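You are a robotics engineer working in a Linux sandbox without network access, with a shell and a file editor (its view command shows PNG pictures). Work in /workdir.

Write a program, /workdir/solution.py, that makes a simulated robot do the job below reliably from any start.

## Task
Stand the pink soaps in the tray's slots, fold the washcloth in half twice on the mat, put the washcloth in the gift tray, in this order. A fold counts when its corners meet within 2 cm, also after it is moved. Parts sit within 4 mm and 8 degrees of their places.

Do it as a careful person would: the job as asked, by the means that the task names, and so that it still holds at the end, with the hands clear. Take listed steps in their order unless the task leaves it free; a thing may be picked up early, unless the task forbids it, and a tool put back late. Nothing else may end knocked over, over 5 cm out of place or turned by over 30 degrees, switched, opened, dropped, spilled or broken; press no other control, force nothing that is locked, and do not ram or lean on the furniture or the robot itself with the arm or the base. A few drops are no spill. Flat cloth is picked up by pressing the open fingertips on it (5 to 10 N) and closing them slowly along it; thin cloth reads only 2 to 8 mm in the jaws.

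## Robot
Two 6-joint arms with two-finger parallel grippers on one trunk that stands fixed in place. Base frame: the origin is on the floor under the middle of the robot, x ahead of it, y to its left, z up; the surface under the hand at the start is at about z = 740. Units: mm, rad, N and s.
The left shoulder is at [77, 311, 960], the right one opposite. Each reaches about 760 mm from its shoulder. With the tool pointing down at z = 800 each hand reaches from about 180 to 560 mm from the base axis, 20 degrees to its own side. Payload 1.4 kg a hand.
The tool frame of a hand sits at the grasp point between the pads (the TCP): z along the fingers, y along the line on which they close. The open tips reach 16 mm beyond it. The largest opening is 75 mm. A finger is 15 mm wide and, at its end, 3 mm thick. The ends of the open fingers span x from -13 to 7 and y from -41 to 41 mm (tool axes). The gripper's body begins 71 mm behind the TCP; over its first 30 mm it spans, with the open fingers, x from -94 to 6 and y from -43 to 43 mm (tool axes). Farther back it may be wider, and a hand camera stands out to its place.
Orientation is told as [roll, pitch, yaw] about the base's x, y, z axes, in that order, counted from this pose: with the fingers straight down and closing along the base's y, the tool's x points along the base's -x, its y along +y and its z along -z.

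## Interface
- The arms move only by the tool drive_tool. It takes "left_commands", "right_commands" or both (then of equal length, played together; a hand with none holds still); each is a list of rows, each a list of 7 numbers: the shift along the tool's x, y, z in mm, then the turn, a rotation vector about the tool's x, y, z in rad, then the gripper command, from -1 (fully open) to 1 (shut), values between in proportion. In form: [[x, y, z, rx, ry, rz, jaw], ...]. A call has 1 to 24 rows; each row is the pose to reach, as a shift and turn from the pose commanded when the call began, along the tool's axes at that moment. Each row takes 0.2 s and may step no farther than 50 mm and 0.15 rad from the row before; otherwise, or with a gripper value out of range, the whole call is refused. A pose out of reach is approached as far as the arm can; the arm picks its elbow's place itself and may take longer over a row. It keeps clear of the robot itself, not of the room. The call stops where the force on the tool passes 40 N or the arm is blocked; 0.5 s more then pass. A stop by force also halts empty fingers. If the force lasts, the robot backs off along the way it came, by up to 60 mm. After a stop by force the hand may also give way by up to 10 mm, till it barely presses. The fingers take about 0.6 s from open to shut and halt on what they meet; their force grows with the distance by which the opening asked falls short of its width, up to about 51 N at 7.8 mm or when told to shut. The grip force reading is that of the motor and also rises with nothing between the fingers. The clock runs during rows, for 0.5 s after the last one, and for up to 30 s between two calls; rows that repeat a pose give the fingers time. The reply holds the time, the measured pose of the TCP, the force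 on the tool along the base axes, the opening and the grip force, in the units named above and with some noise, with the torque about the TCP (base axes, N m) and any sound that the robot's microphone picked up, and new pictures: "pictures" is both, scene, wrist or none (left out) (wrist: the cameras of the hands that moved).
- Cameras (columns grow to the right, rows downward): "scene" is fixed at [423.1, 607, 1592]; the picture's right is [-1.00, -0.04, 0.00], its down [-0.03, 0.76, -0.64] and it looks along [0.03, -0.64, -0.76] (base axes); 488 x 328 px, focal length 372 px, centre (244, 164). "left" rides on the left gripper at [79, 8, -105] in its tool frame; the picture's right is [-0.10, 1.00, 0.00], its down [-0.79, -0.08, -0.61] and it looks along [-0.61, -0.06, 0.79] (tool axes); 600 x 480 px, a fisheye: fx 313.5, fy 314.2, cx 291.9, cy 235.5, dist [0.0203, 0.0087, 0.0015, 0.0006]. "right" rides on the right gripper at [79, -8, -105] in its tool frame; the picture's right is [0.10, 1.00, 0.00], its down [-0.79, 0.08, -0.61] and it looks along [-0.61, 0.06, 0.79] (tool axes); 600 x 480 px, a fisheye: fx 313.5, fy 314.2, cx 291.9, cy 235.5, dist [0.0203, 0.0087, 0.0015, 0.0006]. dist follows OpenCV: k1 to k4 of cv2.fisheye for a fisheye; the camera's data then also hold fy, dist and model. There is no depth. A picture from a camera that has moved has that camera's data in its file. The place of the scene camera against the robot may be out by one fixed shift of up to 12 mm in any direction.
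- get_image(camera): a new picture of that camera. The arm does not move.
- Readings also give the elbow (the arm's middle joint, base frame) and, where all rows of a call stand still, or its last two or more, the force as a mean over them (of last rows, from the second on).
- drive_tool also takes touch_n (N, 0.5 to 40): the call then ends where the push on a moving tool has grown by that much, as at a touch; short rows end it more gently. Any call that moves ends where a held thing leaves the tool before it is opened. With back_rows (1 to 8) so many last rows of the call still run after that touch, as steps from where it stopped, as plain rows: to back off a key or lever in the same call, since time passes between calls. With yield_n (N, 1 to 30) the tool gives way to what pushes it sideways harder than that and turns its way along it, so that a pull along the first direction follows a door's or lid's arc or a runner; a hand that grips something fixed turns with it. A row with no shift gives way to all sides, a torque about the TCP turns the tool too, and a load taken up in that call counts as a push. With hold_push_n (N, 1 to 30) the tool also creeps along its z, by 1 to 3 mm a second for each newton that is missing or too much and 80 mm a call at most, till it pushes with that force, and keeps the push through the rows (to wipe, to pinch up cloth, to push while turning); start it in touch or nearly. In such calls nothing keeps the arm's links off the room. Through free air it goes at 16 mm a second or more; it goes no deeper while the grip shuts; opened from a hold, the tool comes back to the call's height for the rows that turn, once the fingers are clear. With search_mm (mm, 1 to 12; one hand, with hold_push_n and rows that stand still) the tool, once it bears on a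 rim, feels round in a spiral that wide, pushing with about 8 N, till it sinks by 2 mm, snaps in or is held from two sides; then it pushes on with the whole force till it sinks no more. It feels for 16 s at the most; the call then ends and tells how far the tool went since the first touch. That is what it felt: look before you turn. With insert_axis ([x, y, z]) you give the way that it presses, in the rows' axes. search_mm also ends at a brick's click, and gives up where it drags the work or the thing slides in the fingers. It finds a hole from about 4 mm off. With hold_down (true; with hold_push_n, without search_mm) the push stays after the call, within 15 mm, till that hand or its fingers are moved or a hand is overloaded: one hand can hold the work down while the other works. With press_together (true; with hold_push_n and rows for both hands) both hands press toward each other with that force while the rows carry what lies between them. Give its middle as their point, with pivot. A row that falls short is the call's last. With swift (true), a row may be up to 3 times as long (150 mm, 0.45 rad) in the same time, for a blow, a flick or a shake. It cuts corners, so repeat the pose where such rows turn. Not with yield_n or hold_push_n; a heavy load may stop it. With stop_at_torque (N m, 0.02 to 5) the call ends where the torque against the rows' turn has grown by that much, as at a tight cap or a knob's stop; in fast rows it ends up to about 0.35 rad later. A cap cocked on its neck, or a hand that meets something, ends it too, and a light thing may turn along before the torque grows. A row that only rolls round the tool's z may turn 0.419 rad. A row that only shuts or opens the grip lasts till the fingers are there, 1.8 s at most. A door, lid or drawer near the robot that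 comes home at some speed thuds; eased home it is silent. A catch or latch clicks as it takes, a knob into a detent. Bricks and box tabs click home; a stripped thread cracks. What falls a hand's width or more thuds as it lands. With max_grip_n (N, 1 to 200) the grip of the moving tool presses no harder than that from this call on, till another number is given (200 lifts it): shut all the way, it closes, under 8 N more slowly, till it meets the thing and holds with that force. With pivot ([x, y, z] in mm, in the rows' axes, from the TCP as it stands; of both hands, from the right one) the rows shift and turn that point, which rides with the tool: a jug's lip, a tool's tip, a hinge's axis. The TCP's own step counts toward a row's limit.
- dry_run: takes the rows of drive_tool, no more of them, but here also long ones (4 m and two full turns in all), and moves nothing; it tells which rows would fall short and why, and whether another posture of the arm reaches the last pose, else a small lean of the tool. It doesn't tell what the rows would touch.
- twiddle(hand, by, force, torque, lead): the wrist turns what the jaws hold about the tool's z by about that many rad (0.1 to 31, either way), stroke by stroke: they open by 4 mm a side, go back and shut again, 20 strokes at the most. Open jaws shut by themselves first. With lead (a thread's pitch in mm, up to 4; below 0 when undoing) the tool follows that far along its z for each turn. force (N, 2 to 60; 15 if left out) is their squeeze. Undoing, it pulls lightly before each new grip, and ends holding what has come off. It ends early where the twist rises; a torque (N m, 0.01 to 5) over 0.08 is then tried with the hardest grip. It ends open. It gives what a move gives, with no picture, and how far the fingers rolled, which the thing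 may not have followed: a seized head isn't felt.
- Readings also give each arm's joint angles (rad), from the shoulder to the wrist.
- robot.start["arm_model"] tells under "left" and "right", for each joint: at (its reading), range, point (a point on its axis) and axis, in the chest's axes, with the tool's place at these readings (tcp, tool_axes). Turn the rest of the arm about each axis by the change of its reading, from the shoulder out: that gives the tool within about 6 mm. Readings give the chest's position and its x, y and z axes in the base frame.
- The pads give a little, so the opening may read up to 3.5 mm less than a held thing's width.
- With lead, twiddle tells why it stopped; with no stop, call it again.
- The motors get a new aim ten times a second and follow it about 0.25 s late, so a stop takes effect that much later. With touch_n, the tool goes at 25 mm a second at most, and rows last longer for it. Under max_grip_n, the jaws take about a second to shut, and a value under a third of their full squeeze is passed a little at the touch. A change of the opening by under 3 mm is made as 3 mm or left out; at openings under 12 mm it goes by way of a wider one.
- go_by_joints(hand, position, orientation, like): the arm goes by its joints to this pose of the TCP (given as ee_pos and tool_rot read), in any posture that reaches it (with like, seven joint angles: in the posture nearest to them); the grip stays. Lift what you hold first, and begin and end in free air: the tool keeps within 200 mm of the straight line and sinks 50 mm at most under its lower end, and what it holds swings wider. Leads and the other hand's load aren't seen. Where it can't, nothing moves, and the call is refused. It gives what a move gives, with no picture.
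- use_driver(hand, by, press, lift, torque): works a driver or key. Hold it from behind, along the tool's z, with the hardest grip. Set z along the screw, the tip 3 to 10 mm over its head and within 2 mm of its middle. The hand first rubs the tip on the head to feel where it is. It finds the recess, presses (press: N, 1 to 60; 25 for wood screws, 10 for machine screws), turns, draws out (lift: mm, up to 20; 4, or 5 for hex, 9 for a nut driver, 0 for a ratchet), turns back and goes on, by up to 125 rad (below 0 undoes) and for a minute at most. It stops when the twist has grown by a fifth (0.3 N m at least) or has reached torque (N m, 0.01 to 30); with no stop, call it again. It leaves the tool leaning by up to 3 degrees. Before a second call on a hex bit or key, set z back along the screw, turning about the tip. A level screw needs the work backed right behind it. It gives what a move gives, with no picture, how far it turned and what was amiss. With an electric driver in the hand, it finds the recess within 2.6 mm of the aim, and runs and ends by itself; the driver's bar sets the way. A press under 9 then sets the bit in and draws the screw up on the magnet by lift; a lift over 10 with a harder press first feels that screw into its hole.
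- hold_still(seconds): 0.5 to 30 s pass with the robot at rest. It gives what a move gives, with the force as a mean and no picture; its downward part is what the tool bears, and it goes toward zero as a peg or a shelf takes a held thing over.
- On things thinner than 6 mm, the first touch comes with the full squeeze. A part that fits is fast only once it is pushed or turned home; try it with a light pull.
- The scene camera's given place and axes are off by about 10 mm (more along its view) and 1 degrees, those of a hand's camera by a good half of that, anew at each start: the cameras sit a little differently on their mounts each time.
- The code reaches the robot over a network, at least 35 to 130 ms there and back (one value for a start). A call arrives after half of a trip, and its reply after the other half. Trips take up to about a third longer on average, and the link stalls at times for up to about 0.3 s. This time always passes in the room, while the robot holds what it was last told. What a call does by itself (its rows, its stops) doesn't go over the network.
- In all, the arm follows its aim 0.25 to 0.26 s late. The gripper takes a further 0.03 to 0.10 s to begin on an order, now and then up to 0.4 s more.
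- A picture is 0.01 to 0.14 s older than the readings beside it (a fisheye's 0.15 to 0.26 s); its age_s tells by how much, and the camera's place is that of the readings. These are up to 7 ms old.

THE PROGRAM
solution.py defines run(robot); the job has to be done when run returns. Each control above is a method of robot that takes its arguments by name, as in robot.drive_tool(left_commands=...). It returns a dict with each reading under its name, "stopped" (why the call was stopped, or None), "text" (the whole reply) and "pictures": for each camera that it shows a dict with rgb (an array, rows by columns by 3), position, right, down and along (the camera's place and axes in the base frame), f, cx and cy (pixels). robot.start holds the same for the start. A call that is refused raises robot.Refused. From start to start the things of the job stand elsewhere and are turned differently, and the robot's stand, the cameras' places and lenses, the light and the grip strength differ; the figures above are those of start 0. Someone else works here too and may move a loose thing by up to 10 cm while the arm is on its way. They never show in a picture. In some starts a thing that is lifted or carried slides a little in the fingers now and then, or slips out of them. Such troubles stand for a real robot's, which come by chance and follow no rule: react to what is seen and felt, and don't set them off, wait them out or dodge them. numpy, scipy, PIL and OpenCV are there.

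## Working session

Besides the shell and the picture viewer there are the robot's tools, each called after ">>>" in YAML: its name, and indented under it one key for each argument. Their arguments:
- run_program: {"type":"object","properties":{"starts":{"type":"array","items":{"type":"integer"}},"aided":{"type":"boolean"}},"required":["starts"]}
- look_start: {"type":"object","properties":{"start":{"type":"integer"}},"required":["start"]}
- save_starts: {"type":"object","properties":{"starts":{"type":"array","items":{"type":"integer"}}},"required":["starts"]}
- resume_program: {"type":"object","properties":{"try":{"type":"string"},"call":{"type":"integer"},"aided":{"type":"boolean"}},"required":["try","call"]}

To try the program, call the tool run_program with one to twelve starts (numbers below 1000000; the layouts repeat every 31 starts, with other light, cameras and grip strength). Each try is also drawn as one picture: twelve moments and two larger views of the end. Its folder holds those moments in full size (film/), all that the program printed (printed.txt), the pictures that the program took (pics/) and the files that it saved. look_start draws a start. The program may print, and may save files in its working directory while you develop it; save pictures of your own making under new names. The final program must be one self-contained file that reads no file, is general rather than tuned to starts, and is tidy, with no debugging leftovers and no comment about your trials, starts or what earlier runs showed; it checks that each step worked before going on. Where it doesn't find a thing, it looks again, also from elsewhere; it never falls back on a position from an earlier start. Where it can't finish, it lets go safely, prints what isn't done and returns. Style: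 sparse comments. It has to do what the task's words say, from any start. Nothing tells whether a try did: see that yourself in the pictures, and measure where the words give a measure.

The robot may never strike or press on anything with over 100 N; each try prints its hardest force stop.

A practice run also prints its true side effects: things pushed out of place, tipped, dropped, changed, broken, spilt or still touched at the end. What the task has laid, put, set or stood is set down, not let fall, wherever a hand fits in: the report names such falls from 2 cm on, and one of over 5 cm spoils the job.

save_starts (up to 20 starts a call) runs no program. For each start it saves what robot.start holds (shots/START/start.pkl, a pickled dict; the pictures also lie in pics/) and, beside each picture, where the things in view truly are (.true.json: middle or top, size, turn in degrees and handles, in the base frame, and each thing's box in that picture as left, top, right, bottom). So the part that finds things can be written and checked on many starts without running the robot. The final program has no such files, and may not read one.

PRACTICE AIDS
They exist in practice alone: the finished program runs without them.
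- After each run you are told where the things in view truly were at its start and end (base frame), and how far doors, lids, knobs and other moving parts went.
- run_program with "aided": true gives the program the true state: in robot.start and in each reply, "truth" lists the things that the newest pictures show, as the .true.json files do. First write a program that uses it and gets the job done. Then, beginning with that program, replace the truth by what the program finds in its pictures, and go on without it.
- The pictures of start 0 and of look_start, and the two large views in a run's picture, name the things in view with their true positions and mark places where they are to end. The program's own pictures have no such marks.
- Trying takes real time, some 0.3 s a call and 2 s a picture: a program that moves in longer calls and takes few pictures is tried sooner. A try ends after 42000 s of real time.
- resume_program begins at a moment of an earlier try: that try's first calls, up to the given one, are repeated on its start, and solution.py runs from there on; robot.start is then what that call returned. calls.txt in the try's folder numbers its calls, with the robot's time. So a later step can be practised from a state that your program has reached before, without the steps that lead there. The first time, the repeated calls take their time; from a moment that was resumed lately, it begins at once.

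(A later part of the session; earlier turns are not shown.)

```bash
cd /workdir; cat src/a_geometry.py src/c_robot.py
```

```text
"""Stand the soaps in the tray, spread the washcloth, fold it twice and lay it in the tray.

Lengths are in mm and angles in rad; a pose is a pair (position, rotation matrix) in the base frame.
"""
import contextlib
import copy
import functools
import itertools

import cv2
import numpy as np
from scipy import ndimage

TABLE_Z = 740.0
MAT_Z = 742.0
MAT_HALF = 170.0
# The bench in the mat's frame: its front edge, and the walls behind it and on its right.
BENCH_FRONT, BENCH_BACK, BENCH_RIGHT = -190.0, 510.0, -470.0
TRAY_HALF = np.array([130.0, 104.0])
TRAY_HEIGHT = 30.0
TRAY_FLOOR = 5.0
TRAY_WALL = 6.0
SLOT_X = 94.0
SLOT_YS = (-75.0, -25.0, 25.0, 75.0)
SLOT_HALF = np.array([28.0, 13.0])
BED_X, BED_HALF = -34.0, np.array([90.0, 98.0])
SOAP_HALF = np.array([27.0, 12.0, 27.0])
SOAP_ROUNDING = 2.0
FINGER_REACH = 16.0
FULL_OPENING = 75.0

UP = np.array([0.0, 0.0, 1.0])
TOOL_DOWN = np.diag([-1.0, 1.0, -1.0])


class Trouble(Exception):
    """A step could not be done."""


class Surprise(Trouble):
    """Things are not as they were thought to be."""


# ---------------------------------------------------------------- geometry

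def rot(vector):
    return cv2.Rodrigues(np.asarray(vector, float))[0]


def rotvec(R):
    return cv2.Rodrigues(np.ascontiguousarray(R, float))[0].ravel()


def rot_about(axis, angle):
    R = np.zeros(np.shape(angle) + (3, 3))
    i, j = (axis + 1) % 3, (axis + 2) % 3
    R[..., axis, axis] = 1
    R[..., i, i] = R[..., j, j] = np.cos(angle)
    R[..., i, j], R[..., j, i] = -np.sin(angle), np.sin(angle)
    return R


def rot_x(angle):
    return rot_about(0, angle)


def rot_y(angle):
    return rot_about(1, angle)


def rot_z(angle):
    return rot_about(2, angle)


def turned(R, v):
    return (R @ np.asarray(v, float)[..., None])[..., 0]


def norm(v):
    return np.linalg.norm(v, axis=-1)


def unit(v):
    v = np.asarray(v, float)
    return v / np.maximum(norm(v), 1e-9)[..., None]


def wrap(a, period=2 * np.pi):
    return (a + period / 2) % period - period / 2


def heading(v):
    return np.arctan2(v[..., 1], v[..., 0])


def direction(angle):
    return np.stack([np.cos(angle), np.sin(angle)], -1)


def at_height(p, z):
    return np.array([p[0], p[1], z], float)


def hand_turn(yaw, lean=0.0):
    """Fingers down, turned by yaw, their tips swung by lean away from the camera's side."""
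    return rot_z(yaw) @ rot_y(-lean) @ TOOL_DOWN


def compose(a, b):
    return a[0] + turned(a[1], b[0]), a[1] @ b[1]


def inverse(a):
    back = np.swapaxes(a[1], -1, -2)
    return -turned(back, a[0]), back


def shifted(pose, by):
    return pose[0] + by, pose[1]


def blend(a, b, t):
    return a[0] + t * (b[0] - a[0]), rot(t * rotvec(b[1] @ a[1].T)) @ a[1]


def to_world(pose, points):
    return np.asarray(points, float) @ pose[1].T + pose[0]


def to_local(pose, points):
    return (np.asarray(points, float) - pose[0]) @ pose[1]


def carried(poses, points):
    """The points at each of many poses."""
    return points @ np.swapaxes(poses[1], -1, -2) + poses[0][..., None, :]


class Box:
    def __init__(self, pose, half):
        self.pose, self.half = pose, np.asarray(half, float)

    def gap(self, points):
        beyond = np.abs(to_local(self.pose, points)) - self.half
        return norm(np.maximum(beyond, 0)) + np.minimum(beyond.max(-1), 0)

    def corners(self):
        return to_world(self.pose, np.array(list(itertools.product((-1, 1), repeat=3))) * self.half)


def twist(axis, through, about):
    return np.r_[np.cross(axis, about - through), axis]


def frame_twists(pose, about):
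    """How a point and its axes move with shifts and turns along the axes of pose."""
    return [np.r_[a, 0, 0, 0] for a in pose[1].T] + [twist(a, pose[0], about) for a in pose[1].T]


# ---------------------------------------------------------------- arm kinematics

SIDE = {"left": 1, "right": -1}
JOINT_LOW = np.array([-2.583, -1.535, 0.40, -1.535, 0.035, -2.059])
JOINT_HIGH = np.array([3.019, 2.059, 3.054, 1.535, 3.106, 2.059])
UPPER_ARM, FOREARM, WRIST_LINK = 264.0, np.array([245.0, 0.0, 60.0]), 74.0
WRIST_TO_TCP = np.array([44.0, 0.0, 166.3])
FLANGE = np.array([[0.0, 0.0, 1.0], [0.0, 1.0, 0.0], [-1.0, 0.0, 0.0]])


def arm_base(side):
    return np.array([60.0, 300.0 * side, 960.0])


def chain(side, q):
    """The tool's pose, a point on each joint's axis, and the axes; for one set of joint angles or many."""
    q = np.moveaxis(q, -1, 0)
    R = rot_z(-side * q[0])
    axes = [-side * R[..., 2]] + [R[..., 1]] * 3
    points = [arm_base(side) + reach * R[..., 0] for reach in (0, 20)]
    for angle, link in zip((q[1], q[2] - np.pi / 2, q[3]), (UPPER_ARM * UP, FOREARM, [WRIST_LINK, 0, 0])):
        R = R @ rot_y(angle)
        points.append(points[-1] + R @ link)
    axes.append(side * R[..., 2])
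    R = R @ rot_z(side * (q[4] - np.pi / 2))
    axes.append(-side * R[..., 0])
    R = R @ rot_x(-side * q[5]) @ FLANGE
    return (points[-1] + R @ WRIST_TO_TCP, R), np.stack(points + points[-1:], -2), np.stack(axes, -2)


def solve_joints(side, pose):
    """Elbow-up joint angles for one pose or many, regardless of their limits; the arm points at what is too far for it."""
    wrist = pose[0] - pose[1] @ WRIST_TO_TCP - arm_base(side)
    azimuth = heading(wrist)
    M = rot_z(-azimuth) @ pose[1] @ FLANGE.T
    pitch = np.arctan2(-M[..., 2, 0], M[..., 0, 0])
    r = norm(wrist[..., :2]) - 20 - WRIST_LINK * np.cos(pitch)
    z = wrist[..., 2] + WRIST_LINK * np.sin(pitch)
    fore = norm(FOREARM)
    cosine = (r * r + z * z - UPPER_ARM ** 2 - fore ** 2) / (2 * UPPER_ARM * fore)
    bend = np.arccos(np.clip(cosine, -1, 0.996))
    q2 = np.arctan2(r, z) - np.arctan2(fore * np.sin(bend), UPPER_ARM + fore * np.cos(bend))
    q3 = bend + np.arctan2(FOREARM[2], FOREARM[0])
    return np.stack([-side * azimuth, q2, q3, pitch - q2 - q3 + np.pi / 2,
                     np.pi / 2 + side * np.arcsin(np.clip(M[..., 1, 0], -1, 1)),
                     -side * np.arctan2(-M[..., 1, 2], M[..., 1, 1])], -1)


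def joint_margin(q):
    return np.minimum(q - JOINT_LOW, JOINT_HIGH - q).min(-1)

# ---------------------------------------------------------------- the arms

JOINT_LAG = np.array([3.7, 12.0, 5.5, 4.0, 4.5, 5.5]) * 1e-3
JOINT_STIFFNESS = np.array([80, 80, 80, 15, 10, 10]) * 1e3
OPEN_TIPS = np.array([[5.7, -39.0, 13.5], [5.7, 39.0, 13.5]])
FINGERTIP = np.array([0.0, 0.0, FINGER_REACH])
# An arm's errors: shift and turn of its base, joint offsets, shift and turn of its camera, play of its first joint.
ERROR_SIGMAS = np.r_[12, 6, 4, [0.012] * 3, 0.01, 0.02, 0.02, 0.05, 0.015, 0.04, [6] * 3, [0.009] * 3, 0.003]
# A finger's section at its tip and at its root: z, its ends in x, its thickness.
FINGER_SECTIONS = np.array([[FINGER_REACH, -8, 7, 3], [-68, -70, 7, 16]])
HAND_BALLS = np.array([[x, y, -82, 16] for x in (-82, -44, -6) for y in (-38, 0, 38)]
                      + [[-44, 0, -118, 36], [-44, 0, -160, 36]]
                      + [[x, 0, -122, 10] for x in (15, 35, 55)] + [[88, 0, -118, 22]], float)
MOUNTING_PLATE = Box((np.array([45.0, 0.0, 860.0]), np.eye(3)), [136, 400, 40])
LINE_OF_SIGHT = unit([-0.33, 0.0, 0.94])
NO_LOAD = np.zeros((0, 3))


def pose_of(vector):
    return vector[:3], rot(vector[3:6])


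def finger_points(opening, bulk=1.0):
    """Points along the edges of the two fingers."""
    z, back, front, thick = np.linspace(*FINGER_SECTIONS, 8).T * [[1], [1], [1], [bulk]]
    return np.array([np.c_[np.concatenate([back, front] * 2), sign * (opening / 2 + np.r_[0 * z, 0 * z, thick, thick]), np.tile(z, 4)]
                     for sign in (-1, 1)])


class Arm:
    """One arm. Joint angles are as the motors read them, poses are where the hand truly is.

    The joints are soft, so the command (aim) leads the wanted angles (goal) by what friction holds
    back (way), by a learnt correction (trim) and by what it takes to press on something (push).
    """

    def __init__(self, name, start):
        self.name, self.side = name, SIDE[name]
        self.errors = np.zeros(len(ERROR_SIGMAS))
        self.way = np.zeros(6)
        self.white = self.hidden = self.tips = None
        self.load = NO_LOAD
        self.mounts = []
        self.read(start)
        self.restart()
        self.jaw = self.width

    def read(self, reply):
        q = np.delete(reply[self.name + "_joint angles"], 2)
        roll, pitch, yaw = reply[self.name + "_tool_rot"]
        (p, R), points, axes = chain(self.side, q)
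        miss = np.r_[reply[self.name + "_ee_pos"] - p, rotvec(rot_z(yaw) @ rot_y(pitch) @ rot_x(roll) @ TOOL_DOWN @ R.T)]
        weight = np.repeat([1 / 0.1, 1 / 0.0015], 3)
        J = np.vstack([np.cross(axes, p - points).T, axes.T]) * weight[:, None]
        self.q = q + np.linalg.solve(J.T @ J + np.eye(6) / 0.0008 ** 2, J.T @ (miss * weight))
        self.width = reply[self.name + "_width"]
        self.force = np.array(reply.get(self.name + "_mean force", reply[self.name + "_force"]), float)

    def restart(self):
        """After a stop the robot's command is where the hand has got to."""
        self.goal, self.aim = self.q, chain(self.side, self.q)[0]
        self.trim, self.push, self.checks = np.zeros(6), np.zeros(3), 0

    def check_aim(self):
        """In free air the readings tell where the command must be."""
        told = chain(self.side, self.q + JOINT_LAG * self.way)[0]
        self.checks = self.checks + 1 if norm(told[0] - self.aim[0]) < 20 else 0
        self.aim = blend(self.aim, told, max(1 / (self.checks + 1), 0.15))

    def base_error(self):
        shift, turn = pose_of(self.errors)
        return arm_base(self.side) + shift - turn @ arm_base(self.side), turn

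    def offsets(self, way):
        return self.errors[6:12] + np.r_[self.errors[18] * way, np.zeros(5)]

    def pose_at(self, q, way=0.0):
        return compose(self.base_error(), chain(self.side, q + self.offsets(way))[0])

    @property
    def pose(self):
        return self.pose_at(self.q, self.way[0])

    @property
    def target(self):
        return self.pose_at(self.goal, self.way[0])

    @property
    def tip(self):
        return to_world(self.pose, FINGERTIP)

    def joints(self, pose, way=0.0):
        return solve_joints(self.side, compose(inverse(self.base_error()), pose)) - self.offsets(way)

    def margin(self, pose):
        """How far the joints are from their ends; nothing where the hand would come near its own shoulder."""
        gaps = norm(carried(pose, HAND_BALLS[:, :3]) - arm_base(self.side) - 20 * UP) - HAND_BALLS[:, 3]
        return np.where(gaps.min(-1) > 65, joint_margin(self.joints(pose)), 0)

    def body(self, q, opening=None, load=None):
        """Balls that cover the arm, the hand, its camera and its load: centres and radii."""
        tool, joints, axes = chain(self.side, q + self.offsets(0))
        ends = np.moveaxis(joints, -2, 0)
        links = [a + t * (b - a) for a, b, n in zip(ends[1:], ends[2:], (3, 6, 2)) for t in np.linspace(0, 1, n + 1)[1:]]
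        links.append(ends[4] + 52 * self.side * axes[..., 4, :])
        fingers = finger_points(self.width if opening is None else opening).reshape(-1, 3)
        hand = np.vstack([HAND_BALLS[:, :3], fingers, self.load if load is None else load])
        centres = np.concatenate([np.stack(links, -2), carried(tool, hand)], -2)
        radii = np.r_[[45] * 3, [38] * 9, HAND_BALLS[:, 3], np.zeros(len(hand) - len(HAND_BALLS))]
        return to_world(self.base_error(), centres), radii

    def empty_opening(self):
        return {} if len(self.load) else {self: FULL_OPENING}

    def mount(self):
        shifts, turns = zip(*self.mounts)
        return np.mean(shifts, axis=0), rot(np.mean([rotvec(R @ turns[0].T) for R in turns], axis=0)) @ turns[0]

    def eye(self):
        """The camera's pose in the tool's frame."""
        return compose(self.mount(), pose_of(self.errors[12:18]))

    def camera_pose(self, given, q, way):
        on_tool = compose(inverse(chain(self.side, q)[0]), given)
        return compose(self.pose_at(q, way), compose(on_tool, pose_of(self.errors[12:18])))

    def error_twists(self, camera, q, way, about):
        """How a point that rides with the camera moves with each of the arm's errors."""
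        _, points, axes = chain(self.side, q + self.offsets(way))
        joints = [twist(a, p, about) for a, p in zip(axes, points)]
        base = frame_twists((arm_base(self.side), np.eye(3)), about)
        return np.array(base + joints + frame_twists(camera, about) + [way * joints[0]]).T

    def lead_to(self, q, jaw, push):
        """The command that leads on to these joint angles: a pose and an opening."""
        self.way = np.clip(self.way + (q - self.goal) / 0.0015, -1, 1)
        self.goal, self.jaw, self.push = q, jaw, push
        tool, points, axes = chain(self.side, q)
        torque = np.cross(axes, to_world(tool, FINGERTIP) - points) @ push
        self.aim = chain(self.side, q + JOINT_LAG * self.way + self.trim + torque / JOINT_STIFFNESS)[0]
        return self.aim, jaw


def in_sight(rays, R):
    """Whether the camera of a hand that is turned by R shows what lies along these rays, past the open fingers."""
    across, aside, _ = np.moveaxis(unit(rays) @ R, -1, 0)
    return (across < 0.03) & (np.abs(aside) < 0.62) & (across > np.where(np.abs(aside) > 0.42, -0.6, -0.47))


def drive_row(origin, pose, opening):
    p, R = compose(inverse(origin), pose)
    return [*p, *rotvec(R), float(np.clip(1 - 2 * opening / FULL_OPENING, -1, 1))]


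def rows_needed(a, b):
    return int(max(norm(b[0] - a[0]) / 48, norm(rotvec(b[1] @ a[1].T)) / 0.125)) + 1


def pace(paths, step):
    """Resample joint paths of equal length into rows of at most step mm that ease in and out."""
    effort = 1e-6
    for arm, path in paths.items():
        p, R = chain(arm.side, path)[0]
        turn = np.maximum(np.linalg.norm(np.diff(R, axis=0), axis=(1, 2)) / np.sqrt(2), np.abs(np.diff(path, axis=0)).max(1))
        effort = np.maximum(effort, np.maximum(norm(np.diff(p, axis=0)) / step, turn / min(0.11, 0.006 * step)))
    done = np.r_[0, np.cumsum(effort)]
    speeds = np.ones(int(np.ceil(done[-1] + (1.0 if done[-1] > 0.5 else 0))))
    speeds[[0, -1]] = 0.5
    marks = np.cumsum(speeds) / speeds.sum() * done[-1]
    return {arm: np.array([np.interp(marks, done, joint) for joint in path.T]).T for arm, path in paths.items()}


class Rig:
    """The robot's two arms and three cameras, and what they have to keep clear of."""

    def __init__(self, robot):
        self.robot = robot
        self.left, self.right = self.arms = [Arm(name, robot.start) for name in SIDE]
        self.mat, self.looks = None, 0
        self.scene_pose = given_pose(self.picture("scene"))
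        self.scene_white = None
        self.rests = {self.left: self.rest_joints(self.left, (0.45, 1.35)), self.right: self.rest_joints(self.right, (-0.1,))}
        for arm in self.arms:
            arm.mounts.append(compose(inverse(chain(arm.side, arm.q)[0]), given_pose(self.picture(arm.name))))
< truncated lines 395-487 >
...nspace(0, 1, 25)[:, None]
        paths = {arm: arm.goal + t * (q - arm.goal) for arm, q in goals.items()}
        bends = np.random.default_rng(0).normal(size=(400, 6)) * np.linspace(0, 0.55, 400)[:, None]
        for arm, straight in paths.items():
            best = -np.inf
            for bend in bends:
                path = straight + np.sin(np.pi * t) * bend
                if joint_margin(path).min() >= min(0.0, joint_margin(straight).min()):
                    rooms = np.array([self.room(arm.body(path), floor=floor), self.gap({**paths, arm: path})])
                    wanted = np.minimum(np.minimum(rooms[:, :1] + 120 * t.T, rooms[:, -1:] + 120 * (1 - t.T)), 35)
                    if (rooms - wanted).min() > best:
                        best, chosen = (rooms - wanted).min(), path
                    if best > -3:
                        break
            if best < -3: note('  swing shortfall', arm.name, best)  #dev
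            if best < -25:
                raise Trouble("the %s arm has no free way" % arm.name)
            paths[arm] = chosen
            arm.trim = np.zeros(6)
        if not self.play(pace(paths, 36.0), jaws, {arm: np.zeros(3) for arm in goals}):
            return False
        for arm in goals:
            arm.check_aim()
        return True

    def rest_joints(self, arm, yaws):
        """Joint angles for waiting at one of some bearings: the first at which the scene camera sees past the arm."""
        rests = [solve_joints(arm.side, (arm_base(arm.side) + rot_z(yaw) @ [215, 0, 50], hand_turn(yaw, 0.15))) for yaw in yaws]
        aside = [(norm(to_local(self.scene_pose, centres)[:, :2]) - radii).min() for centres, radii in map(arm.body, rests)]
        return rests[np.minimum(aside, 40).argmax()]

    def waiting(self, arm):
        """A box round an arm at its rest, with the room that the robot keeps between its arms."""
        centres, radii = arm.body(self.rests[arm], FULL_OPENING, NO_LOAD)
        axes = rot_z(-arm.side * self.rests[arm][0])
        low, high = (centres @ axes - radii[:, None]).min(0), (centres @ axes + radii[:, None]).max(0)
        return Box((axes @ (low + high) / 2, axes), (high - low) / 2 + 28)

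    def park(self, *arms):
        goals = {arm: self.rests[arm] for arm in arms if np.abs(arm.q - self.rests[arm]).max() > 0.1}
        if goals:
            self.swing(goals)

    def nearer_arm(self, place):
        """The arm to look at a place with; the other one makes way."""
        arm = min(self.arms, key=lambda arm: norm(place[:2] - arm_base(arm.side)[:2]) - 60 * (arm is self.right))
        self.park(self.other(arm))
        return arm

    def draw_back(self):
        """Open and lift the hands that are down on the bench."""
        for arm in self.arms:
            if arm.tip[2] < MAT_Z + 45:
                self.stay([arm], 3, {arm: max(arm.width, 30)}, {arm: np.zeros(3)})
                self.play(pace({arm: np.array([arm.q, arm.joints(shifted(arm.pose, 70 * UP))])}, 18))

    def picture(self, camera):
        return self.call("get_image", camera=camera)["pictures"][camera]

    def view(self, arm):
        picture = self.picture(arm.name)
        pose = arm.camera_pose(given_pose(picture), arm.q, arm.way[0])
        view = View(picture, pose, arm.white, self.hidden_by_fingers(arm, picture))
        view.source = (picture, pose, arm.white, self.hidden_by_fingers(arm, picture))  #dev
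        return view

    def look(self, arm, target, distance, count, radius=0.0):
        """Views from above of all within a radius of a point, at about that distance and from places well apart."""
        random = np.random.default_rng(self.looks)
        self.looks += 1
        yaw, lean, roll, reach, x, y = random.uniform([-np.pi, -0.4, -0.4, 0.8, -0.6, -0.6], [np.pi, 1.2, 0.4, 1.25, 0.6, 0.6], (6000, 6)).T
        R = hand_turn(yaw, lean) @ rot_x(roll)
        eye = target + radius * np.c_[x, y, 0 * x] - R @ LINE_OF_SIGHT * distance * reach[:, None]
        poses = eye - R @ arm.eye()[0], R
        q, fine = arm.joints(poses), arm.margin(poses) > 0.1
        fine[fine] = (self.room(arm.body(q[fine], FULL_OPENING), floor=800) > 30) & (self.gap({arm: q[fine]}) > 40)
        ring = np.arange(12) * np.pi / 6
        rays = target + radius * np.c_[np.cos(ring), np.sin(ring), 0 * ring] - eye[fine, None]
        shown = in_sight(rays, R[fine])
        worth = shown * -unit(rays)[..., 2] * np.minimum(distance / norm(rays), 1) ** 0.5
        q, eye, seen, views = q[fine], eye[fine], np.zeros(len(ring)), []
        for _ in range(count if fine.any() else 0):
            apart = np.min([norm(eye - view.pose[0]) / distance for view in views] + [np.full(len(q), 0.6)], axis=0)
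            need = 0.35 ** seen
            best = np.argmax(3 * worth @ need / need.sum() + (1 if radius else 2) * apart - 0.12 * norm(q - arm.q))
            self.swing({arm: q[best]}, arm.empty_opening())
            seen += shown[best]
            views.append(self.view(arm))
        return views

    def look_from(self, arm, target, side, points, floor=785.0):
        """A close view of a target and some points about it, as nearly from a given side as the arm allows."""
        random = np.random.default_rng(self.looks)
        self.looks += 1
        yaw, lean, roll, distance, x, y = random.uniform([-np.pi, -0.9, -0.7, 150, -0.16, -0.35], [np.pi, 1.2, 0.7, 280, 0.25, 0.35], (80000, 6)).T
        R = hand_turn(yaw, lean) @ rot_x(roll)
        back = -turned(R, unit(LINE_OF_SIGHT + np.c_[x, y, 0 * x]))
        eye = target + back * distance[:, None]
        costs = np.where(in_sight(points - eye[:, None], R).all(-1), norm(back - side) + distance / 700, np.inf)
        some = np.argsort(costs)[:4000]
        poses = eye[some] - R[some] @ arm.eye()[0], R[some]
        q, fine = arm.joints(poses), (arm.margin(poses) > 0.08) & np.isfinite(costs[some])
        fine[fine] = (self.room(arm.body(q[fine], FULL_OPENING), floor=floor) > 25) & (self.gap({arm: q[fine]}) > 40)
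        if not fine.any():
            raise Surprise("the %s hand can't get a close view" % arm.name)
        self.swing({arm: q[fine][np.argmin(costs[some][fine] + 0.04 * norm(q[fine] - arm.q))]}, arm.empty_opening(), floor)
        return self.view(arm)

    def hidden_by_fingers(self, arm, picture):
        if arm.hidden is None:
            return None
        hidden = arm.hidden.astype(np.uint8)
        lens = View(picture, arm.eye(), arm.white)
        if arm.width < FULL_OPENING - 3:
            hidden[:int(lens.project([0, 0, -68])[1]) - 25] = 0
            cv2.fillConvexPoly(hidden, cv2.convexHull(cv2.findNonZero(hidden)), 1)
        for points in filter(len, [*finger_points(max(arm.width, 0), 1.8), arm.load]):
            cv2.fillConvexPoly(hidden, cv2.convexHull(np.int32(lens.project(points))), 1)
        return cv2.dilate(hidden, disc(3)) > 0

    def scene_view(self):
        picture = self.picture("scene")
        view = View(picture, self.scene_pose, self.scene_white, self.hidden_by_arms(View(picture, self.scene_pose, 0)))
        view.source = (picture, self.scene_pose, self.scene_white, view.open < 0.5)  #dev
        return view

    def hidden_by_arms(self, view):
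        hidden = np.zeros(view.grey.shape, np.uint8)
        for arm in self.arms:
            for centre, radius in zip(*arm.body(arm.q)):
                depth = to_local(view.pose, centre)[2]
                if depth > 100:
                    cv2.circle(hidden, tuple(map(int, view.project(centre))), int((radius + 14) * view.focal[0] / depth), 1, -1)
        return hidden > 0


# ---------------------------------------------------------------- calibration

class Survey:
    """Finds the arms' and cameras' errors, and the mat, from how the mat looks at various poses of the hands."""

    def __init__(self, rig):
        self.rig = rig
        self.sights, self.misfits = [], []
        self.mat = self.first_mat = None

    def run(self):
        rig = self.rig
        rig.stay(rig.arms, 2, {arm: FULL_OPENING for arm in rig.arms})
        rig.park(*rig.arms)
        rig.mat = self.mat = self.first_mat = self.locate_mat()
        for arm in rig.arms:
            self.tour(arm)
            rig.park(arm)
        self.align_scene()
        rig.mat = self.mat

    def locate_mat(self):
        rig = self.rig
        fit = find_mat(rig.scene_view())
        for arm, yaw in itertools.product(rig.arms, (0.6, 0.0)):
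            if fit is None:
                turn = -arm.side * yaw
                rig.swing({arm: solve_joints(arm.side, (arm_base(arm.side) + rot_z(turn) @ [300, 0, 70], hand_turn(turn, 0.15)))})
                fit = find_mat(rig.view(arm))
                rig.park(arm)
        if fit is None:
            raise Trouble("the mat was not found")
        return at_height(fit.pose[0], MAT_Z), rot_z(heading(fit.pose[1][:, 0]))

    def outlooks(self, arm, count):
        """Joint angles, as unlike as possible, at which the camera has the mat in sight; in the order of a short tour."""
        random = np.random.default_rng(count)
        options = []
        for _ in range(2500):
            yaw, lean, roll, height = random.uniform([-2, -0.35, -0.45, 885], [2, 0.75, 0.45, 1010])
            R = hand_turn(yaw - 0.6 * arm.side, lean) @ rot_x(roll)
            aim = R @ LINE_OF_SIGHT
            eye = self.mat[0] + [*random.uniform(-50, 50, 2), 0] - aim * (height + (R @ arm.eye()[0])[2] - MAT_Z) / -aim[2]
            pose = eye - R @ arm.eye()[0], R
            q = arm.joints(pose)
            if joint_margin(q) > 0.12 and aim[2] < -0.6 and eye[2] > 900 and pose[0][0] > 240 and abs(q[5]) < 1.5 and q[0] > -0.3 and q[2] > 0.8:
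                if self.rig.room(arm.body(q), floor=800) > 45 and self.rig.gap({arm: q}) > 50:
                    options.append(q)
        if len(options) < count:
            raise Trouble("the %s hand can't get a view of the mat" % arm.name)
        options = np.array(options)
        chosen = [options[norm(options - np.median(options, axis=0)).argmin()]]
        while len(chosen) < count:
            chosen.append(options[norm((options[:, None] - chosen) * [1.5, 1, 1, 1, 1.5, 0.6]).min(1).argmax()])
        order, left = [chosen[0]], chosen[1:]
        while left:
            order.append(left.pop(int(np.argmin([np.abs(q - order[-1]).max() for q in left]))))
        return order

    def tour(self, arm):
        """Look at the mat from more and more places, till enough of the sights agree."""
        rig, shots = self.rig, []
        for count in (9, 6, 5):
            for q in self.outlooks(arm, count):
                rig.swing({arm: q}, floor=830)
                picture = rig.picture(arm.name)
                shots.append((picture, arm.q, arm.way[0]))
                arm.mounts.append(compose(inverse(chain(arm.side, arm.q)[0]), given_pose(picture)))
            keep('tour_' + arm.name, shots[-count:])  #dev
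            self.digest(arm, shots)
            if sum(sight[0] is arm and misfit < 10 for sight, misfit in zip(self.sights, self.misfits)) >= 7:
                return
        raise Trouble("the %s hand's camera doesn't show the mat well enough" % arm.name)

    def digest(self, arm, shots):
        views = [View(picture, given_pose(picture)) for picture, _, _ in shots]
        arm.white = np.median([view.white for view in views], axis=0)
        arm.tips, gripper = fingertips([view.grey / view.level for view in views])
        arm.hidden = cv2.dilate(gripper.astype(np.uint8), disc(2)) > 0
        arm.lens = views[0]
        for reaches in (None, (12, 8, 5, 3, 3)):
            self.sights = [sight for sight in self.sights if sight[0] is not arm]
            for picture, q, way in shots:
                view = View(picture, arm.camera_pose(given_pose(picture), q, way), arm.white, arm.hidden)
                fit = find_mat(view) if reaches is None else Fit([view], mat_model, self.mat, [8, 8, 8, 0.03, 0.03, 0.03], reaches)
                if fit is not None and fit.support >= 70 and norm(fit.pose[0] - self.mat[0]) < 90:
                    self.sights.append((arm, given_pose(picture), q, way, compose(inverse(view.pose), fit.pose), fit.information))
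            self.solve()
        note(arm.name, 'errors', arm.errors[:3], np.degrees(arm.errors[3:12]), arm.errors[12:15], np.degrees(arm.errors[15:]), 'misfits', np.array(self.misfits), 'mat', self.mat[0], np.degrees(heading(self.mat[1][:, 0])))  #dev

    def solve(self):
        arms, size = self.rig.arms, len(ERROR_SIGMAS)
        prior = np.r_[ERROR_SIGMAS, ERROR_SIGMAS, 30, 30, 0.05] ** -2
        for iteration in range(10):
            drift = np.r_[arms[0].errors, arms[1].errors, (self.mat[0] - self.first_mat[0])[:2], rotvec(self.mat[1] @ self.first_mat[1].T)[2]]
            H, b = np.diag(prior), prior * drift
            self.misfits = []
            for arm, given, q, way, relative, information in self.sights:
                camera = arm.camera_pose(given, q, way)
                centre, R = compose(camera, relative)
                miss = np.r_[centre - self.mat[0], rotvec(R @ self.mat[1].T)]
                miss[5] = wrap(miss[5], np.pi / 2)
                shake = np.array(frame_twists(camera, centre)).T * np.repeat([0.35, 0.0008], 3)
                W = np.linalg.inv(shake @ shake.T + 0.4 ** 2 * np.linalg.inv(information + np.diag(np.repeat([1e-4, 1.0], 3))))
                self.misfits.append(np.sqrt(miss @ W @ miss))
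                W = W / (1 + miss @ W @ miss / (16 + 1e4 * 0.2 ** iteration))
                J = np.zeros((6, len(prior)))
                J[:, arms.index(arm) * size + np.arange(size)] = arm.error_twists(camera, q, way, centre)
                J[[0, 1, 5], [-3, -2, -1]] = -1
                H, b = H + J.T @ W @ J, b + J.T @ W @ miss
            for index, arm in enumerate(arms):
                if arm.tips is not None:
                    miss = self.tip_miss(arm, np.zeros(6))
                    J = np.zeros((4, len(prior)))
                    J[:, index * size + np.arange(12, 18)] = np.array([self.tip_miss(arm, 1e-4 * e) - miss for e in np.eye(6)]).T / 1e-4
                    weight = 0.3 / (1 + miss @ miss / (25 + 1e4 * 0.2 ** iteration))
                    H, b = H + weight * J.T @ J, b + weight * J.T @ miss
            step = -np.linalg.solve(H, b)
            for index, arm in enumerate(arms):
                arm.errors = arm.errors + step[index * size:(index + 1) * size]
            self.mat = self.mat[0] + [*step[-3:-1], 0], rot_z(step[-1]) @ self.mat[1]

    def tip_miss(self, arm, change):
        arm.lens.pose = compose(arm.mount(), pose_of(arm.errors[12:18] + change))
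        return (arm.lens.project(OPEN_TIPS) - arm.tips).ravel()

    def align_scene(self):
        view = self.rig.scene_view()
        fit = find_mat(view)
        self.rig.scene_white = view.white
        if fit is not None and norm(fit.pose[0] - self.mat[0]) < 90:
            self.rig.scene_pose = compose(self.mat, compose(inverse(fit.pose), view.pose))
```

```bash
cd /workdir; sed -n 160,285p src/c_robot.py
```

```text
    """Resample joint paths of equal length into rows of at most step mm that ease in and out."""
    effort = 1e-6
    for arm, path in paths.items():
        p, R = chain(arm.side, path)[0]
        turn = np.maximum(np.linalg.norm(np.diff(R, axis=0), axis=(1, 2)) / np.sqrt(2), np.abs(np.diff(path, axis=0)).max(1))
        effort = np.maximum(effort, np.maximum(norm(np.diff(p, axis=0)) / step, turn / min(0.11, 0.006 * step)))
    done = np.r_[0, np.cumsum(effort)]
    speeds = np.ones(int(np.ceil(done[-1] + (1.0 if done[-1] > 0.5 else 0))))
    speeds[[0, -1]] = 0.5
    marks = np.cumsum(speeds) / speeds.sum() * done[-1]
    return {arm: np.array([np.interp(marks, done, joint) for joint in path.T]).T for arm, path in paths.items()}


class Rig:
    """The robot's two arms and three cameras, and what they have to keep clear of."""

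    def __init__(self, robot):
        self.robot = robot
        self.left, self.right = self.arms = [Arm(name, robot.start) for name in SIDE]
        self.mat, self.looks = None, 0
        self.scene_pose = given_pose(self.picture("scene"))
        self.scene_white = None
        self.rests = {self.left: self.rest_joints(self.left, (0.45, 1.35)), self.right: self.rest_joints(self.right, (-0.1,))}
        for arm in self.arms:
            arm.mounts.append(compose(inverse(chain(arm.side, arm.q)[0]), given_pose(self.picture(arm.name))))

    def other(self, arm):
        return self.left if arm is self.right else self.right

    def room(self, body, things=(), floor=MAT_Z):
        """How far a body keeps from the walls, the robot's plate, a level floor and some things."""
        centres, radii = body
        gaps = [centres[..., 2] - floor] + [thing.gap(centres) for thing in (MOUNTING_PLATE, *things)]
        if self.mat is not None:
            local = to_local(self.mat, centres)
            gaps += [local[..., 1] - BENCH_RIGHT, BENCH_BACK - local[..., 0]]
        return (np.min(gaps, axis=0) - radii).min(-1)

    def gap(self, joints):
        """The room between the two arms at these joint angles; an arm that isn't named stays where it is."""
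        (a, first), (b, second) = (arm.body(joints.get(arm, arm.q)) for arm in self.arms)
        some = (first > 0) | (np.arange(len(first)) % 8 == 3), (second > 0) | (np.arange(len(second)) % 8 == 3)
        apart = norm(a[..., some[0], None, :] - b[..., None, some[1], :])
        return (apart - np.maximum(first[some[0], None], 8) - np.maximum(second[some[1]], 8)).min((-1, -2))

    def call(self, control, **arguments):
        reply = getattr(self.robot, control)(**arguments)
        _T['n'] += 1; _T['t'] = reply.get('time_s', _T['t']); _T['truth'] = reply.get('truth') or _T.get('truth')  #dev
        if reply['stopped'] or 'reach' in reply['text'] or 'sound' in reply['text'] or 'heard' in reply['text']: note('  !', [l for l in reply['text'].split('\n') if not l.startswith(('left_', 'right_', 'chest', 'time', 'left joints', 'right joints'))])  #dev
        if "left_ee_pos" in reply:
            for arm in self.arms:
                arm.read(reply)
        return reply

    def play(self, paths, jaws=None, pushes=None, **options):
        """Play rows of joint angles. Openings and pushes are given for each row, or reached evenly. False if cut short."""
        count = len(next(iter(paths.values())))
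        stops = {}
        for arm, path in paths.items():
            jaw, push = (jaws or {}).get(arm, arm.jaw), np.asarray((pushes or {}).get(arm, arm.push), float)
            stops[arm] = [(arm.aim, arm.jaw), *map(arm.lead_to, path, jaw if np.ndim(jaw) else np.linspace(arm.jaw, jaw, count + 1)[1:],
                                                   push if push.ndim > 1 else np.linspace(arm.push, push, count + 1)[1:])]
        splits = np.max([[rows_needed(a[0], b[0]) for a, b in zip(own, own[1:])] for own in stops.values()], axis=0)
        stops = {arm: own[:1] + [(blend(a[0], b[0], (k + 1) / n), b[1]) for a, b, n in zip(own, own[1:], splits) for k in range(n)]
                 for arm, own in stops.items()}
        for part in np.array_split(np.arange(splits.sum()), np.ceil(splits.sum() / 24)):
            commands = {arm.name + "_commands": [drive_row(own[part[0]][0], *own[i + 1]) for i in part] for arm, own in stops.items()}
            reply = self.call("drive_tool", **commands, **options)
            if reply["stopped"] or "out of reach" in reply["text"]:
                for arm in paths:
                    arm.restart()
                return False
        return True

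    def stay(self, arms, rows, jaws=None, pushes=None, **options):
        return self.play({arm: [arm.goal] * rows for arm in arms}, jaws, pushes, **options)

    def path_through(self, arm, poses):
        """Joint angles along straight lines from the hand's target through some poses."""
        stops = [arm.target] + list(poses)
        dense = [blend(a, b, t) for a, b in zip(stops, stops[1:]) for t in np.linspace(0, 1, 9)[1:]]
        path, way = [arm.goal], arm.way[0]
        for pose in dense:
            way = np.clip(way + (arm.joints(pose, way)[0] - path[-1][0]) / 0.006, -1, 1)
            path.append(arm.joints(pose, way))
        if joint_margin(np.array(path)).min() < -0.12 or norm(arm.pose_at(path[-1])[0] - stops[-1][0]) > 20:
            raise Surprise("a place is out of the %s arm's reach" % arm.name)

    def follow(self, routes, step=25.0, jaws=None, pushes=None, **options):
        """Move the hands in straight lines through lists of poses of equal length."""
        return self.play(pace({arm: self.path_through(arm, poses) for arm, poses in routes.items()}, step), jaws, pushes, **options)

    def settle(self, goals, tolerance=1.5, tries=3):
        """Come down onto poses, again and again from the same side, till the readings agree with them sideways."""
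        for attempt in range(tries):
            paths = {}
            for arm, pose in goals.items():
                if attempt == 0 or self.miss(arm, pose) > tolerance:
                    q = arm.joints(pose, 1.0)
                    lift = arm.joints(shifted(pose, 14 * UP), 1.0) - q
                    back = np.where(lift > 0, 1, -1) * np.maximum(np.abs(lift), 0.014) * [0, 1, 1, 1, 1, 1] - [0.008, 0, 0, 0, 0, 0]
                    if attempt:
                        arm.trim = np.clip(arm.trim + (q - arm.q) * (1.0 if attempt == 1 else 0.6), -0.04, 0.04)
                    start = pace({arm: np.array([arm.goal, q + back])}, 25.0)[arm]
                    paths[arm] = list(start) + [q + back * t for t in (1.0, 0.6, 0.25, 0.0)]
            if not paths:
                break
            count = max(map(len, paths.values()))
            self.play({arm: path[:1] * (count - len(path)) + path for arm, path in paths.items()})
            note('   settle', *[(np.r_[arm.pose[0] - pose[0], np.degrees(rotvec(arm.pose[1] @ pose[1].T))]) for arm, pose in goals.items()])  #dev

    def miss(self, arm, pose):
        return max(norm((arm.pose[0] - pose[0])[:2]), 60 * norm(rotvec(arm.pose[1] @ pose[1].T)))

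    def swing(self, goals, jaws=None, floor=800.0):
        """Travel by the joints, bending the way till it clears the walls, the other arm and all that is lower than floor."""
        t = np.linspace(0, 1, 25)[:, None]
        paths = {arm: arm.goal + t * (q - arm.goal) for arm, q in goals.items()}
        bends = np.random.default_rng(0).normal(size=(400, 6)) * np.linspace(0, 0.55, 400)[:, None]
        for arm, straight in paths.items():
            best = -np.inf
            for bend in bends:
                path = straight + np.sin(np.pi * t) * bend
                if joint_margin(path).min() >= min(0.0, joint_margin(straight).min()):
                    rooms = np.array([self.room(arm.body(path), floor=floor), self.gap({**paths, arm: path})])
```

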